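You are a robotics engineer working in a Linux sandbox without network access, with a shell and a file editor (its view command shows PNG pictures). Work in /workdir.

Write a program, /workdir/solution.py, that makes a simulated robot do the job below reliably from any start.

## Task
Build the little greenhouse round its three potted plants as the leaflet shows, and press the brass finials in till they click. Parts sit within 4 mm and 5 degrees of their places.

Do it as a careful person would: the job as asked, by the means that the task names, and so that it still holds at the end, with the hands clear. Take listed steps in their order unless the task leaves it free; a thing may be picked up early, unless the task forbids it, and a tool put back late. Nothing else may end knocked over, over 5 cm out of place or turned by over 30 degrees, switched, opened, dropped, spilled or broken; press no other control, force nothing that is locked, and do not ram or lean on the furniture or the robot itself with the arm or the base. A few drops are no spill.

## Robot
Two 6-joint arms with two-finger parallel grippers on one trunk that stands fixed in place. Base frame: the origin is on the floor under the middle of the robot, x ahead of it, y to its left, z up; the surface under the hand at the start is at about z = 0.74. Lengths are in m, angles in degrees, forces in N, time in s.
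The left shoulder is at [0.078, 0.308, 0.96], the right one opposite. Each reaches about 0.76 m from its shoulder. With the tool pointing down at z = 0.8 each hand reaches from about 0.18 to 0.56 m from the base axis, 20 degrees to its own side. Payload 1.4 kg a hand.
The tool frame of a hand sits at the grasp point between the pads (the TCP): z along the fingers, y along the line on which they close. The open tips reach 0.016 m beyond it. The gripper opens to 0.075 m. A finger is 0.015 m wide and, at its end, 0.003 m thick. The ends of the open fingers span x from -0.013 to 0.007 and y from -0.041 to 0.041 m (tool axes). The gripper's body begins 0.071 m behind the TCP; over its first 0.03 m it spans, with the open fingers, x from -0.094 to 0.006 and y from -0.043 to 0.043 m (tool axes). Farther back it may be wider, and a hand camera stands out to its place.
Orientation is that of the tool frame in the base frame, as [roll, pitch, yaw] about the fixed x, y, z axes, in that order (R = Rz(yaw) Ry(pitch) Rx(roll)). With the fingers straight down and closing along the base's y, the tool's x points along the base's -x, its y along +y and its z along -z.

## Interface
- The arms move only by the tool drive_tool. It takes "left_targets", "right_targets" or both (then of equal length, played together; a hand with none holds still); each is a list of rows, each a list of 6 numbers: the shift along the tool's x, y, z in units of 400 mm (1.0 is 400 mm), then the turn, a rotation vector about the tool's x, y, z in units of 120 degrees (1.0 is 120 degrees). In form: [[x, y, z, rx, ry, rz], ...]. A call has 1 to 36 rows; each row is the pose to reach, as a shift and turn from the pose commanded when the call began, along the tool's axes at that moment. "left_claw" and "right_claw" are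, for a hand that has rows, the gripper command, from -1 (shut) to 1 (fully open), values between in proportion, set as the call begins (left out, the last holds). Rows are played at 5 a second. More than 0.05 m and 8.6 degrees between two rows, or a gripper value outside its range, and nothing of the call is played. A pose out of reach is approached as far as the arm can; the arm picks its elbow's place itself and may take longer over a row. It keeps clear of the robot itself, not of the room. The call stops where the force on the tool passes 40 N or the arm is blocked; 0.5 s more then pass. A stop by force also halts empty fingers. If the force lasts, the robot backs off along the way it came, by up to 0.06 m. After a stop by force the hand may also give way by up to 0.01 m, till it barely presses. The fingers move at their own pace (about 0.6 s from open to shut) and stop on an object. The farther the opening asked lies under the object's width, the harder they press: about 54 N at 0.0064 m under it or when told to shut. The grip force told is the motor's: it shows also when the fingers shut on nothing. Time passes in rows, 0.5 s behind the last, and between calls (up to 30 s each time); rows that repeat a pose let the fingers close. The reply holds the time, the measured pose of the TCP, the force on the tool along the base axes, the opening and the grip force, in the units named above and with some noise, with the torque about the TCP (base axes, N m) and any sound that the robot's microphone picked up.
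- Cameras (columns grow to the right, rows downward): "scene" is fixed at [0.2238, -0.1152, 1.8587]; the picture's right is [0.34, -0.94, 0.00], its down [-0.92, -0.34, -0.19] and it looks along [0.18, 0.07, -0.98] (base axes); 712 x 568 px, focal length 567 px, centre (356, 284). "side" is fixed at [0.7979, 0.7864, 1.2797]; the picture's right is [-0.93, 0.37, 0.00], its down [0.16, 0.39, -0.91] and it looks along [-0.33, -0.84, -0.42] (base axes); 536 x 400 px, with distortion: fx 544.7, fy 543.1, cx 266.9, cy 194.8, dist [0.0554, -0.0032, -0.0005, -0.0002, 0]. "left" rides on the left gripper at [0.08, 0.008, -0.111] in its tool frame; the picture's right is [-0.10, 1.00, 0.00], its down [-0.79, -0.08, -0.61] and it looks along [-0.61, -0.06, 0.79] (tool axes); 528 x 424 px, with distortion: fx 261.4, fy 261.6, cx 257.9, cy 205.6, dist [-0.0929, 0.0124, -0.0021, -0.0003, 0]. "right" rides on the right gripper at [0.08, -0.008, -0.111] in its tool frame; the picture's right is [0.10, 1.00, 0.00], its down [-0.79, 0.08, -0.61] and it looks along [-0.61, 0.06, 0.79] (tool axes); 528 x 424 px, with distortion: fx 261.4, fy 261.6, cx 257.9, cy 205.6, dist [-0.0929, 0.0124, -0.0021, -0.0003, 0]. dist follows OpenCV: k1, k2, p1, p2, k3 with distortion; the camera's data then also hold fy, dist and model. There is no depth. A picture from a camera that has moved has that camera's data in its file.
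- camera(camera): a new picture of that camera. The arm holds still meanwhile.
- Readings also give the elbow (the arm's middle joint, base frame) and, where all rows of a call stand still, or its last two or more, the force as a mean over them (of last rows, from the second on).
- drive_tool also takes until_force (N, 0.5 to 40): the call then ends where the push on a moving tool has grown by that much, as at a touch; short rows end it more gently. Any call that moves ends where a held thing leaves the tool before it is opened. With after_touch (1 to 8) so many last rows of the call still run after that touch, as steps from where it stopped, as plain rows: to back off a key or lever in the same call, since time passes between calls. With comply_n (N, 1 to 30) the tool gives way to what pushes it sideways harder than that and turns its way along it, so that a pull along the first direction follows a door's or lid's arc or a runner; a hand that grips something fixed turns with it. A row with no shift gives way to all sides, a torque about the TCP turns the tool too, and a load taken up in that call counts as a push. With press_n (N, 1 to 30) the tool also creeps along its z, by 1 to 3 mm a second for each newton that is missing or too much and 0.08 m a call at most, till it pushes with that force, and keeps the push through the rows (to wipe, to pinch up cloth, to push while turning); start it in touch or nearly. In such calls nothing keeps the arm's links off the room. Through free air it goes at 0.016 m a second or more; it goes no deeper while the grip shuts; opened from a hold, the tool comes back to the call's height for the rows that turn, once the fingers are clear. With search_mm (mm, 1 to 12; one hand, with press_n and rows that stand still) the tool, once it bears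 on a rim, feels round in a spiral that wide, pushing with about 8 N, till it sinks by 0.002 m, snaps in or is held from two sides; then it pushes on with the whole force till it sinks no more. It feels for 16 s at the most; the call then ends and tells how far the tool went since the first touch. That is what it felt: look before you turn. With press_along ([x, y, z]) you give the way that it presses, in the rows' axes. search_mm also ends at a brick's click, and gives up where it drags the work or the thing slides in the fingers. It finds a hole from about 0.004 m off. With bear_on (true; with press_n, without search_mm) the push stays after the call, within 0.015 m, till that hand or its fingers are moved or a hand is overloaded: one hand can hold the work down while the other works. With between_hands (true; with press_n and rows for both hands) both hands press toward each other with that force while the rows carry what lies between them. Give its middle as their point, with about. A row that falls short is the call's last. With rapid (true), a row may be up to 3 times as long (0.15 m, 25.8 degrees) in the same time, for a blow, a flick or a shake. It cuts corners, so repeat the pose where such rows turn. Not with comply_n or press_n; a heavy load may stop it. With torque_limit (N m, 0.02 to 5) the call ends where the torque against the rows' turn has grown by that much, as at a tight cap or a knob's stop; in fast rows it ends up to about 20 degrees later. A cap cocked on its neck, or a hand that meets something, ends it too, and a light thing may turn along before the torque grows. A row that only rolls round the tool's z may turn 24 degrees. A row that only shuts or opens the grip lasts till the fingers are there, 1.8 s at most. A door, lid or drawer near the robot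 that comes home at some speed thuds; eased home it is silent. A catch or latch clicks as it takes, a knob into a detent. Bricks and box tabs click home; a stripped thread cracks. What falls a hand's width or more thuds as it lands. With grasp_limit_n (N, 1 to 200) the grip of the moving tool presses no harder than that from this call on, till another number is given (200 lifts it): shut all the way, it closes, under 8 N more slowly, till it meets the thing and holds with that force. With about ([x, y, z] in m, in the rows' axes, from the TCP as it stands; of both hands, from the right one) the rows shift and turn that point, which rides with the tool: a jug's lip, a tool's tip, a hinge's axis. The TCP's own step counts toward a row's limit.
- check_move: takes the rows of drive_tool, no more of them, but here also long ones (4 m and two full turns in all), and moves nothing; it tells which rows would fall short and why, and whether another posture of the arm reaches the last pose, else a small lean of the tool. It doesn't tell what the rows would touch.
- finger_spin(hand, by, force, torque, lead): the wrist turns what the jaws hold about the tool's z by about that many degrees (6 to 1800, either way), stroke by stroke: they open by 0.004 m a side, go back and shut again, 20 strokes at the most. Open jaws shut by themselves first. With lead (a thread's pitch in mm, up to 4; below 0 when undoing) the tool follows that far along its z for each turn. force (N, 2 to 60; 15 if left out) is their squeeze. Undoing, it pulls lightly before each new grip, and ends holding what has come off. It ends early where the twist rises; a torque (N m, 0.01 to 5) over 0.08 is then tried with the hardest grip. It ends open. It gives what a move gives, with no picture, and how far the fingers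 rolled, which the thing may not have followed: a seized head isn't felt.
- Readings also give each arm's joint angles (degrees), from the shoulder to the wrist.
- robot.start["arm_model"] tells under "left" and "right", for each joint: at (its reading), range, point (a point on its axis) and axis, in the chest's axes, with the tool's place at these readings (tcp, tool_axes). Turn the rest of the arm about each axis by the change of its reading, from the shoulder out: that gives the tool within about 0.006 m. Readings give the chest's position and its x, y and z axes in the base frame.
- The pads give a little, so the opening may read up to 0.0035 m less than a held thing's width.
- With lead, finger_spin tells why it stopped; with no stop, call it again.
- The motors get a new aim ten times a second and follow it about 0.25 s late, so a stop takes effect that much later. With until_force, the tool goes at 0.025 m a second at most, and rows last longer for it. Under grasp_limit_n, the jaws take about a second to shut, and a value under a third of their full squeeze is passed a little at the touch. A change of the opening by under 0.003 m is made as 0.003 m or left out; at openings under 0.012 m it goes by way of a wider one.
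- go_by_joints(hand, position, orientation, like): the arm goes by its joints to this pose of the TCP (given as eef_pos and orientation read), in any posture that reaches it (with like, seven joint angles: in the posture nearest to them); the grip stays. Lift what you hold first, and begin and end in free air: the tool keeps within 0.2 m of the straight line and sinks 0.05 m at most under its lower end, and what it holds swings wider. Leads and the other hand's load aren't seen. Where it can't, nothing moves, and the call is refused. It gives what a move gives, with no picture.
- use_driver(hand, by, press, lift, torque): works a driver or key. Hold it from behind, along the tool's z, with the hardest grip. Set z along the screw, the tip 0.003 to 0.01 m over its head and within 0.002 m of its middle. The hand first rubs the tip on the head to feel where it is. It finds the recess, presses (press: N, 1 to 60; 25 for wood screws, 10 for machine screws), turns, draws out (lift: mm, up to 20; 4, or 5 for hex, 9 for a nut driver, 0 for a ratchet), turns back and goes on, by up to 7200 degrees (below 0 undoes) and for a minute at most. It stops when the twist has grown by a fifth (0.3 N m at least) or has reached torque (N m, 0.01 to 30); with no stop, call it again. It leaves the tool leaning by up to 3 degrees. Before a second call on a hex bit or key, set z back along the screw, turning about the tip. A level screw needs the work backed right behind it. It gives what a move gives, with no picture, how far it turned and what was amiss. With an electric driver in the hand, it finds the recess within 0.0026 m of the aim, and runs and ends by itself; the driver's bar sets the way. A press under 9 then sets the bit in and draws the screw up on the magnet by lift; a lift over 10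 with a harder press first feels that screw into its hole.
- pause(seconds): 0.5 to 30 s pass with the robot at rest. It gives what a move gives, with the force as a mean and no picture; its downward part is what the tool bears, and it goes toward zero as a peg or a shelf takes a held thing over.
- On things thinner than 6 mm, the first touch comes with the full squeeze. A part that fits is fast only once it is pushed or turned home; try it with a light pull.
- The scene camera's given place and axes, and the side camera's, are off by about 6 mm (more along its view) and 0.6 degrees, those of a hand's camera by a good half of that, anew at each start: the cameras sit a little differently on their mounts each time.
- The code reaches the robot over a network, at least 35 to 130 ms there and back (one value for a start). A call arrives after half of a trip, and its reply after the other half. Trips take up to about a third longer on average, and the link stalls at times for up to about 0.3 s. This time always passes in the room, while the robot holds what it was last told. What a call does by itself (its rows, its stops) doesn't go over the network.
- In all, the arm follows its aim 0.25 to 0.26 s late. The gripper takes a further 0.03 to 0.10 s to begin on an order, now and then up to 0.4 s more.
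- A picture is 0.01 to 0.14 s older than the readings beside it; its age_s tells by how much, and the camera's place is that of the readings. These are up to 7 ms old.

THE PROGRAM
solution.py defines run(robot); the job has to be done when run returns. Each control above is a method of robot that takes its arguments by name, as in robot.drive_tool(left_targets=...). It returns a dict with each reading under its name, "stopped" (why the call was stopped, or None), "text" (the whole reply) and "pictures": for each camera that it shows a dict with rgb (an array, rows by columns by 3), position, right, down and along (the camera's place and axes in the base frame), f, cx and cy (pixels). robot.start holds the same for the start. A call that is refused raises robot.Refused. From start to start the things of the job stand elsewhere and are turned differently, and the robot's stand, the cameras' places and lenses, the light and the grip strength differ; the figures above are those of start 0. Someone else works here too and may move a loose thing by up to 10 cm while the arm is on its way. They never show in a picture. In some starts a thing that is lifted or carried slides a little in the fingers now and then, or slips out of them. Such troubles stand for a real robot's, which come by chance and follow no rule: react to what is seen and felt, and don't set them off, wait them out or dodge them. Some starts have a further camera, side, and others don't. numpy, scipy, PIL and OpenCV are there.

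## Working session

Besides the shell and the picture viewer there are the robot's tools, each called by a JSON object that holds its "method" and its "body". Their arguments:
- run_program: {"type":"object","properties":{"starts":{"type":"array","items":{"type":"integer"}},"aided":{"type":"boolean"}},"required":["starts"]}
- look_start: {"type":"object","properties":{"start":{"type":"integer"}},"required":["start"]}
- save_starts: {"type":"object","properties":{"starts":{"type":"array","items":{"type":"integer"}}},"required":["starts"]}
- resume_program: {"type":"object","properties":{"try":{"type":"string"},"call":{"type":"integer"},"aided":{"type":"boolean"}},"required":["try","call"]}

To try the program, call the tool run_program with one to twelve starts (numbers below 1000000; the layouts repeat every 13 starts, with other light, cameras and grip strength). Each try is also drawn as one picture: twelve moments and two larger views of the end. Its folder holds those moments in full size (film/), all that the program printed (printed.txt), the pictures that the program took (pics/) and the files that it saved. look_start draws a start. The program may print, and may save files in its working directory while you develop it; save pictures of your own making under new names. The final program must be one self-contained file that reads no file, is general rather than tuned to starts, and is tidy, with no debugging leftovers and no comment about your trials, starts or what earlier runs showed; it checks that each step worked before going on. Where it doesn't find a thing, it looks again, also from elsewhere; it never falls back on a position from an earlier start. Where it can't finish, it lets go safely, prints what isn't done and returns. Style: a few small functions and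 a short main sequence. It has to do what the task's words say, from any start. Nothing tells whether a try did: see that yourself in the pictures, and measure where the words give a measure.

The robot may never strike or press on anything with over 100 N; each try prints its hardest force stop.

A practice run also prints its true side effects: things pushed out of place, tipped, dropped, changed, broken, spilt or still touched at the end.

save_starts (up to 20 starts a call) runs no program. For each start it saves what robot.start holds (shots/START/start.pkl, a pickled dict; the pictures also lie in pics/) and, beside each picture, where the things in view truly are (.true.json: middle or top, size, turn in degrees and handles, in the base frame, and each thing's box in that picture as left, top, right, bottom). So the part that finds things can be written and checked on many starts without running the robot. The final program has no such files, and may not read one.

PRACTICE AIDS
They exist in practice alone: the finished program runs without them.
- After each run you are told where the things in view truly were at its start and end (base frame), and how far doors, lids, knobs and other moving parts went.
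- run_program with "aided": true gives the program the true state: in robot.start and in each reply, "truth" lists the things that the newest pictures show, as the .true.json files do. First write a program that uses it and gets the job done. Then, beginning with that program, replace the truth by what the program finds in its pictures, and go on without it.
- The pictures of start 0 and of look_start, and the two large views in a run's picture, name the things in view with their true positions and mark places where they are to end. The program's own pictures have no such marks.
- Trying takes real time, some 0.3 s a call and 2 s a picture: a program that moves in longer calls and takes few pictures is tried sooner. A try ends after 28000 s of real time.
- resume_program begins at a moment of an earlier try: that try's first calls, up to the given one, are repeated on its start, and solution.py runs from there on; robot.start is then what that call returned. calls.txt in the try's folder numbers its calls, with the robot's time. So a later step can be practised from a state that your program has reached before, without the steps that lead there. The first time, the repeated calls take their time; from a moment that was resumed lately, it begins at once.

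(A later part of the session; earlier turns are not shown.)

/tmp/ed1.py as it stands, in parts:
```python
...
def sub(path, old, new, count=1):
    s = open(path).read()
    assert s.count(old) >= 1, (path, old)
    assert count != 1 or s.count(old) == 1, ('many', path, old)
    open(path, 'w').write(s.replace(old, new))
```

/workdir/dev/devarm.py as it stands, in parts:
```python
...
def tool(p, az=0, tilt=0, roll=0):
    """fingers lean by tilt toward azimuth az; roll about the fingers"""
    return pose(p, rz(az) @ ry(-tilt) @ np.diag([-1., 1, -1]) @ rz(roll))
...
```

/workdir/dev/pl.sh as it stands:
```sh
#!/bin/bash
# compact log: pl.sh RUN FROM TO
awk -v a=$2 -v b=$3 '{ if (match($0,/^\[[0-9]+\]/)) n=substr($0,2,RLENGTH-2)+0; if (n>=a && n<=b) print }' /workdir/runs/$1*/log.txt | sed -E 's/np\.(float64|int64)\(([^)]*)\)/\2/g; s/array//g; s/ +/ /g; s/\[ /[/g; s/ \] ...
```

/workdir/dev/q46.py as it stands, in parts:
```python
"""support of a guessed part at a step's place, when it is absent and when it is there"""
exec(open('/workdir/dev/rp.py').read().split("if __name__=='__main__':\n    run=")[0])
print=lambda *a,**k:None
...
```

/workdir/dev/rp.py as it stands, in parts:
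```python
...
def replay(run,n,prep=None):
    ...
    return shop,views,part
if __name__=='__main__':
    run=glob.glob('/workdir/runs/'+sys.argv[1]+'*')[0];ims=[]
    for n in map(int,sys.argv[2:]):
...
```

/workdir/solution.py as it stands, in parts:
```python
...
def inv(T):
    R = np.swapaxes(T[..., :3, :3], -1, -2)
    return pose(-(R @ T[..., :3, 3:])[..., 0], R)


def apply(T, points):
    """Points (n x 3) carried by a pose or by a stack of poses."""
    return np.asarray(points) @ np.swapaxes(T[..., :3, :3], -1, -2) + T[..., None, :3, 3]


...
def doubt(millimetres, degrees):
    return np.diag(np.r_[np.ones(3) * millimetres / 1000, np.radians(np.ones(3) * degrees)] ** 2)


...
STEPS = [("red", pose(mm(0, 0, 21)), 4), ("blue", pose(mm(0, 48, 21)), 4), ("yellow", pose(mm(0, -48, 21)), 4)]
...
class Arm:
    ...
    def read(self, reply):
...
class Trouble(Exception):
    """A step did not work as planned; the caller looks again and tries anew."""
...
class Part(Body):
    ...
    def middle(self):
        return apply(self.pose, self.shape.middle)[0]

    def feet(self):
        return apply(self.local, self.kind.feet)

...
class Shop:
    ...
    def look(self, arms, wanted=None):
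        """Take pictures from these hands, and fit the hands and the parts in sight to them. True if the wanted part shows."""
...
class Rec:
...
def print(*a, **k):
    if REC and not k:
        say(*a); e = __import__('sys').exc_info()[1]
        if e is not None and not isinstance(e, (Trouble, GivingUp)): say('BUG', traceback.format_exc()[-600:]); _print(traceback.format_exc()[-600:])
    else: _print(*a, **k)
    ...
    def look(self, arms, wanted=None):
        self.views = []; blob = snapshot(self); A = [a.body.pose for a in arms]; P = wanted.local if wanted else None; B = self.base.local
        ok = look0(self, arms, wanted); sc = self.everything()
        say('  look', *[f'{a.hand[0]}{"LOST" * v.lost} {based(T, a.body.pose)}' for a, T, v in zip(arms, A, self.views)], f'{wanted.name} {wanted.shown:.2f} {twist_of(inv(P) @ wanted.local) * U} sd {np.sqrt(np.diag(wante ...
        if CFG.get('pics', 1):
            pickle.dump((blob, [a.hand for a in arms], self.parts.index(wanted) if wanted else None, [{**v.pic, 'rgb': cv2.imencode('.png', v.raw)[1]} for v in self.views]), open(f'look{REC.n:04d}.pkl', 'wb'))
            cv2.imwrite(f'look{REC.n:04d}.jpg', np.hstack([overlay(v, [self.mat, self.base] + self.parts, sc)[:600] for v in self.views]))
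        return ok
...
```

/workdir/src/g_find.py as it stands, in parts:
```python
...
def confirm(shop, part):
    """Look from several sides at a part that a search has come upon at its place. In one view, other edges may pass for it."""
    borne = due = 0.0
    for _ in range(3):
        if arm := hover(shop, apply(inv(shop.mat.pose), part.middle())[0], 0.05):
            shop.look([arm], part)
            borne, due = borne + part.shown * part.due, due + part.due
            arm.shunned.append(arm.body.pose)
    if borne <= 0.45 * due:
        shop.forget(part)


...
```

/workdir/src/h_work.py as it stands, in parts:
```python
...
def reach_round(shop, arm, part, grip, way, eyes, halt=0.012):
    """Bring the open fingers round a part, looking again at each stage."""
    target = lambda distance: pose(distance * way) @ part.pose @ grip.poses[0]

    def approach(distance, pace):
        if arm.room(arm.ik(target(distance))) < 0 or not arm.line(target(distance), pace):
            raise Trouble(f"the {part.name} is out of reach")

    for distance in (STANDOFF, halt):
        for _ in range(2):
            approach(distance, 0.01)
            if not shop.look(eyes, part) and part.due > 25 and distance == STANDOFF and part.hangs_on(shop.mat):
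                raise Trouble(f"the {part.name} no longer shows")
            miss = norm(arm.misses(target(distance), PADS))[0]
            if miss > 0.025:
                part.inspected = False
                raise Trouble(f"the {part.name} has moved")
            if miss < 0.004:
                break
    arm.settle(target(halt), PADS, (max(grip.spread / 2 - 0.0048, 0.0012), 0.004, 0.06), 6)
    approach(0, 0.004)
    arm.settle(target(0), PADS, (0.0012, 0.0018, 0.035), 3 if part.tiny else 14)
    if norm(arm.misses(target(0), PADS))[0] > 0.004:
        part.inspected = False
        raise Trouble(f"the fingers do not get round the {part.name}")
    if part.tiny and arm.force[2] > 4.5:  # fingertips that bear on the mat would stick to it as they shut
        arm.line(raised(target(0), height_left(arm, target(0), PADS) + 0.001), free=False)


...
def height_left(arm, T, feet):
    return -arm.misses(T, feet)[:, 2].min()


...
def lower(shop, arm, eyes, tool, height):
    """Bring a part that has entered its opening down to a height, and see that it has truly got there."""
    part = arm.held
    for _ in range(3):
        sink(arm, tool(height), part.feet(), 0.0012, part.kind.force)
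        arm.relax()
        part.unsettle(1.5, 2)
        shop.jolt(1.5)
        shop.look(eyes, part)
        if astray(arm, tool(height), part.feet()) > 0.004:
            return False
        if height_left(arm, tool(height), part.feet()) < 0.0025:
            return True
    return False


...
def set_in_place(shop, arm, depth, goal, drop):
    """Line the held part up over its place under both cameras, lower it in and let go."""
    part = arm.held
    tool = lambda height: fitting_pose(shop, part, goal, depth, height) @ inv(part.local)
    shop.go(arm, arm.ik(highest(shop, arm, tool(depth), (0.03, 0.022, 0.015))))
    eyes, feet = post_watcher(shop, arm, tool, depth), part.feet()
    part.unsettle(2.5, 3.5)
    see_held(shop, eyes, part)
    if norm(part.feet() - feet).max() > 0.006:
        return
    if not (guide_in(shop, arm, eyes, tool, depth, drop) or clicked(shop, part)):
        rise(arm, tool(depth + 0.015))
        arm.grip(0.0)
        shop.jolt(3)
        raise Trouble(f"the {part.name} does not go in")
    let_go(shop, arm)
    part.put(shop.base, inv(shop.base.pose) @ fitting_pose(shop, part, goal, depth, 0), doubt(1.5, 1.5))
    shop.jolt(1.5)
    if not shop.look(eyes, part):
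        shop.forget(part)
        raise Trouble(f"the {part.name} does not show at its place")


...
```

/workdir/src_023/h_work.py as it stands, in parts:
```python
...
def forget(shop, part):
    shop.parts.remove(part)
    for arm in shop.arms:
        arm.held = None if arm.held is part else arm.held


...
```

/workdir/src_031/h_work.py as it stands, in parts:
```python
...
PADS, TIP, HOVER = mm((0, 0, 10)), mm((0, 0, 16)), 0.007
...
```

View /tmp/a.jpg

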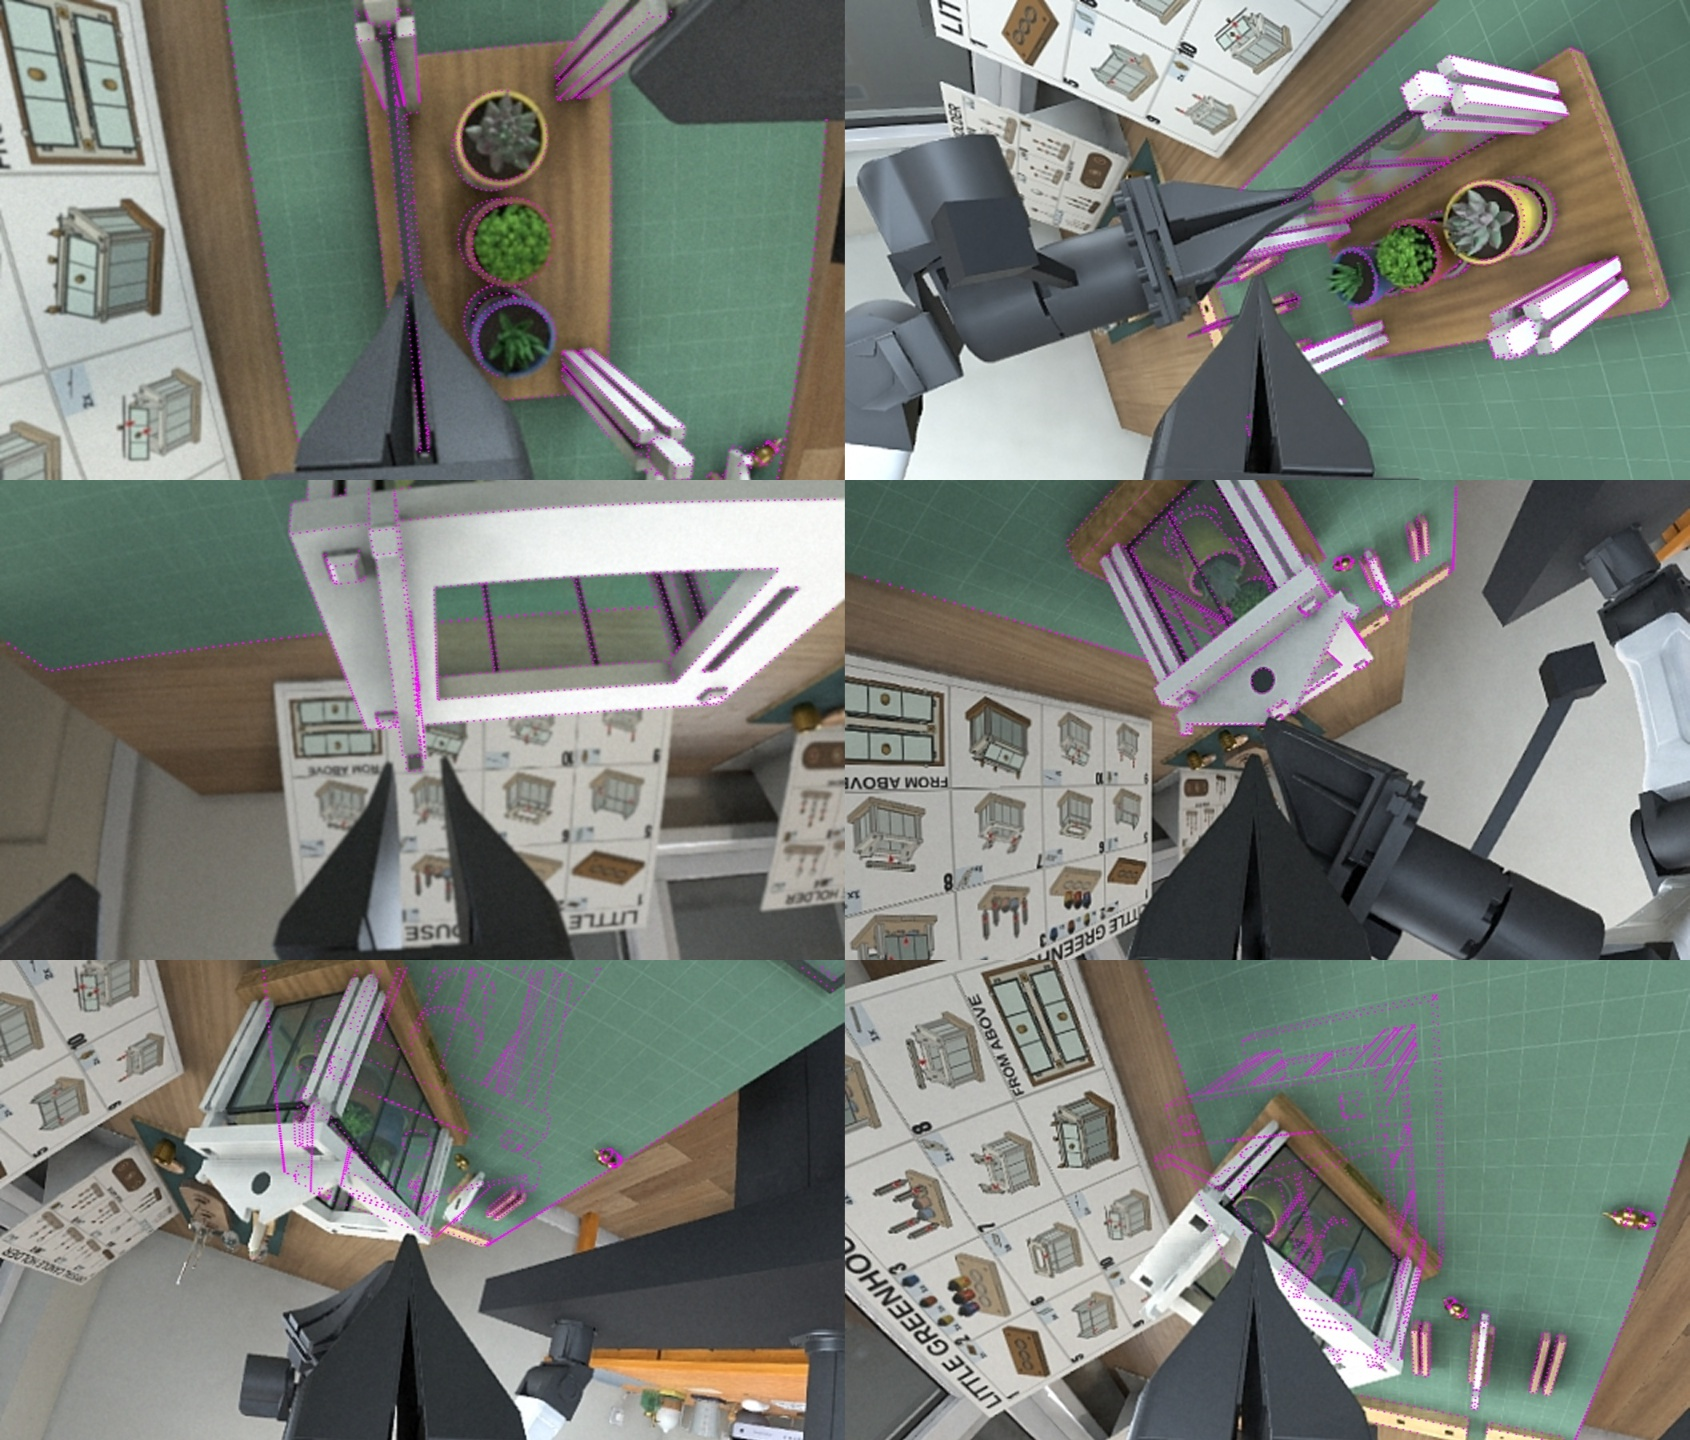

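```bash
cd /workdir; sh dev/pl.sh 045_start100 1648 1702 | grep -v "blur\|stock" | cut -c1-150; echo; sh dev/pl.sh 045_start82 949 960 | cut -c1-150;  echo; sh dev/pl.sh 045_start94 1012 1022 | cut -c1-150; grep -h " sink " runs/04[1-3]_*/log.txt | grep -c False
```

```text
[1648] look l [0 -0.3 -0.2] finial 0.48 [0 -0.6 0 -2. 0 0]
[1650] look l [0 0 0.1] finial 0.54 [0 0 0 0 0 0]
[1650] settle True 0 [0.4 0.1 -0.4] [-0.1 -0.3 0.4] n 0.7 bend 126
[1654] settle False 3 [0 -0.2 -1.5] [-0.2 -0.2 -0.1] n 1.9 bend 126
[1655] ROUND [4.7 -1.6 -2.1] F [2. -0.8 -3.]
[1656] grip 200 op 11.6 [0 -0.2 0.2 -0.2 0 -0.2] q [-18. 23. 51. 30 8. 31.]
[1657] set_down ('left', ([296.6, 350.6, 754.9]))
[1660] look l [0.7 -1.2 0.2] finial 0.79 [-0.3 0.4 0.8 0.6 0.3 0]
[1662] sink True 1 [[-1.2, -1.6, -0.4]] F [-2.5 -1.4 1.3]
[1668] pick cost 3.5
[1668] take ('finial', 'left', 'at', ([-125.5, 326.4, 5.9]), 'tilt', 45.0, 'w', 12.0, ([-8.5, 0 , 27.5]))
[1671] look l [-1.4 -1.9 -1.6] finial 0.65 [0 -0.4 -1.1 0 0 0]
[1673] look l [-0.1 -0.7 -0.7] finial 0.73 [0 -0.5 -0.1 0 0 0]
[1675] look l [-0.2 -0.4 -0.8] finial 0.81 [0 0 0 0 0 0]
[1675] settle True 0 [1.5 -0.1 1.3] [-0.1 -0.2 -0.1] n 0.3 bend 144
[1676] REPLY drive_tool stopped in row 4 (left hand): the force on the tool passed its limit at 40 N (the readings are from after the stop); the comma
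[1677] A setback: the finial is out of reach.
[1681] pick cost 4.9
[1681] take ('finial', 'left', 'at', ([-125.7, 327.8, 5.9]), 'tilt', 38.0, 'w', 12.0, ([-9.5, 0 , 26.3]))
[1684] look l [-0.8 -1.6 -1.] finial 0.60 [0 0.4 0.9 0 0 0]
[1686] look l [-0.3 -0.6 -0.5] finial 0.70 [0 -0.5 -0.1 0 0 0]
[1688] look l [-0.1 -0.7 -0.4] finial 0.77 [0 0.5 0.1 0 0 0]
[1690] settle True 2 [0.6 -0.9 0.9] [-0.9 -0.9 1.7] n 0.7 bend 142
[1694] settle False 3 [1.3 -0.8 -1.6] [-0.8 -0.6 0.3] n 2.6 bend 143
[1695] ROUND [-1.7 -1. -3.2] F [1.9 -2. -1.9]
[1696] grip 200 op 11.6 [0.6 -1. 0.4 -0.4 -0.1 -0.1] q [-8. 10 67. -2. 35. -66.]
[1697] set_in_place ('left', 'opening', 11.6, 'tilt', 52.0, 'drop', 0.002)

[949] look r [-0.2 -0.1 -0.2] finial 0.75 [0 0 0 0 0 0]
[949] settle True 0 [-0.7 -0.7 -0.8] [-0.1 -0.1 0.1] n 0.5 bend 129
[953] settle False 3 [0.8 1. -1.3] [-0.1 0.1 0.2] n 1.7 bend 128
[954] ROUND [-2. -1.5 -3.9] F [0.3 -0.6 -2.5]
[955] grip 200 op 11.5 [-0.2 -0.1 0 0 0.1 0] q [57. 26. 52. -32. 11. -11.]
[956] set_in_place ('right', 'opening', 11.5, 'tilt', 45.0, 'drop', 0.002)
[958] blur [1.17, 1.28, 1.37] 0.5s

[1012] look l [0.4 0.1 0] finial 0.73 [0 0 0 0 0 0]
[1013] settle True 1 [-0.3 0.1 -1.5] [0.4 0.2 -0.1] n 0.4 bend 110
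[1017] settle False 3 [-0.1 1.4 -2.2] [0.6 0.3 0] n 1.2 bend 109
[1017] ROUND [-0.1 1.4 -2.2] F [-0.8 0.4 -0.3]
[1018] grip 200 op 11.4 [0.2 0.1 0 0 0 0] q [-57. 36. 33. -24. 6. -7.]
[1019] set_in_place ('left', 'opening', 11.4, 'tilt', 44.0, 'drop', 0.002)
[1021] blur [1.08, 1.19, 1.3] 0.5s
99
```

```bash
cd /workdir; python - <<'E'
exec(open('/tmp/ed1.py').read())
sub('/workdir/src/g_find.py','''    """Look from several sides at a part that a search has come upon at its place. In one view, other edges may pass for it."""
    borne = due = 0.0
    for _ in range(3):
        if arm := hover(shop, apply(inv(shop.mat.pose), part.middle())[0], 0.05):
            shop.look([arm], part)
            borne, due = borne + part.shown * part.due, due + part.due
            arm.shunned.append(arm.body.pose)
    if borne <= 0.45 * due:
        shop.forget(part)
''','''    """Look from several sides whether a part is at its place, since one view may mislead. If it is not, give it up and say False."""
    borne = due = 0.0
    try:
        for _ in range(3):
            if arm := hover(shop, apply(inv(shop.mat.pose), part.middle())[0], 0.05):
                shop.look([arm], part)
                borne, due = borne + part.shown * part.due, due + part.due
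                arm.shunned.append(arm.body.pose)
    finally:
        if borne <= 0.4 * due:
            shop.forget(part)
    return part in shop.parts
''')
w='/workdir/src/h_work.py'
sub(w,'''    if not shop.look(eyes, part):
        shop.forget(part)
        raise Trouble(f"the {part.name} does not show at its place")''','''    if not (shop.look(eyes, part) or confirm(shop, part)):
        raise Trouble(f"the {part.name} does not show at its place")''')
sub(w,'''        if height_left(arm, tool(height), part.feet()) < 0.0025:
            return True
    return False
''','''        if (left := height_left(arm, tool(height), part.feet())) < 0.0025:
            return True
    return bool(part.kind.slots) and left < 0.009  # a pane drops the rest of the way; drawn back, it could lift a post out
''')
sub(w,"height_left(arm, target(0), PADS) + 0.001)","height_left(arm, target(0), PADS) + 0.0006)")
E
cp -r src src_046; python dev/build.py && python -m py_compile solution.py && diff dev/final_044.py solution.py; (python -m pyflakes solution.py 2>&1 | head); grep -c "harness\|pickle\|/workdir\|open(" solution.py; cp solution.py dev/final_046.py
cat > /tmp/t.py <<'E'
exec(open('/workdir/dev/rp.py').read().split("if __name__=='__main__':\n    run=")[0]); print=_print
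for run,n,phantom in (('045_start102',727,None),('045_start102',727,13)):
    shop,views,part=replay('/workdir/runs/'+run,n)
    if phantom: part=Part('gable',shop.base,STEPS[phantom][1],doubt(1.5,1.5)); shop.parts.append(part)
    hover=lambda shop,spot,reach: shop.arms[1]
    print('phantom' if phantom else 'true', confirm(shop,part), round(part.shown,2), part in shop.parts)
E
python /tmp/t.py
```

```text
1851a1852,1866
> def confirm(shop, part):
>     """Look from several sides whether a part is at its place, since one view may mislead. If it is not, give it up and say False."""
>     borne = due = 0.0
>     try:
>         for _ in range(3):
>             if arm := hover(shop, apply(inv(shop.mat.pose), part.middle())[0], 0.05):
>                 shop.look([arm], part)
>                 borne, due = borne + part.shown * part.due, due + part.due
>                 arm.shunned.append(arm.body.pose)
>     finally:
>         if borne <= 0.4 * due:
>             shop.forget(part)
>     return part in shop.parts
> 
> 
1951c1966
<     arm.settle(target(0), PADS, (0.0012, 0.0018, 0.035))
---
>     arm.settle(target(0), PADS, (0.0012, 0.0018, 0.035), 3 if part.tiny else 14)
1954a1970,1971
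>     if part.tiny and arm.force[2] > 4.5:  # fingertips that bear on the mat would stick to it as they shut
>         arm.line(raised(target(0), height_left(arm, target(0), PADS) + 0.0006), free=False)
2113c2130
<         if height_left(arm, tool(height), part.feet()) < 0.0025:
---
>         if (left := height_left(arm, tool(height), part.feet())) < 0.0025:
2115c2132
<     return False
---
>     return bool(part.kind.slots) and left < 0.009  # a pane drops the rest of the way; drawn back, it could lift a post out
2164,2165c2181
<     if not shop.look(eyes, part):
<         shop.forget(part)
---
>     if not (shop.look(eyes, part) or confirm(shop, part)):
2429a2446,2447
>         if found := self.sitting():
>             confirm(shop, found[0])
python3.13: No module named pyflakes
0
727 gable 0.41 [(np.float64(0.12), 48), (np.float64(0.59), 74)] [-0.1  0.1  0.1 -0.2 -0.   0.2] 2.4s
true True 0.61 True
727 gable 0.41 [(np.float64(0.12), 48), (np.float64(0.59), 74)] [-0.1  0.1  0.1 -0.2 -0.   0.2] 2.5s
phantom False 0.27 False
```

```bash
cd /workdir && ls && python -m py_compile solution.py && diff solution.py dev/final_046.py && wc solution.py
```

```text
__pycache__
dev
log.txt
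pics
runs
shots
solution.py
src
src_023
src_028
src_030
src_031
src_032
src_036
src_037
src_038
src_039
src_040
src_041
src_042
src_043
src_046
start0
v
  2531  16976 130520 solution.py
```

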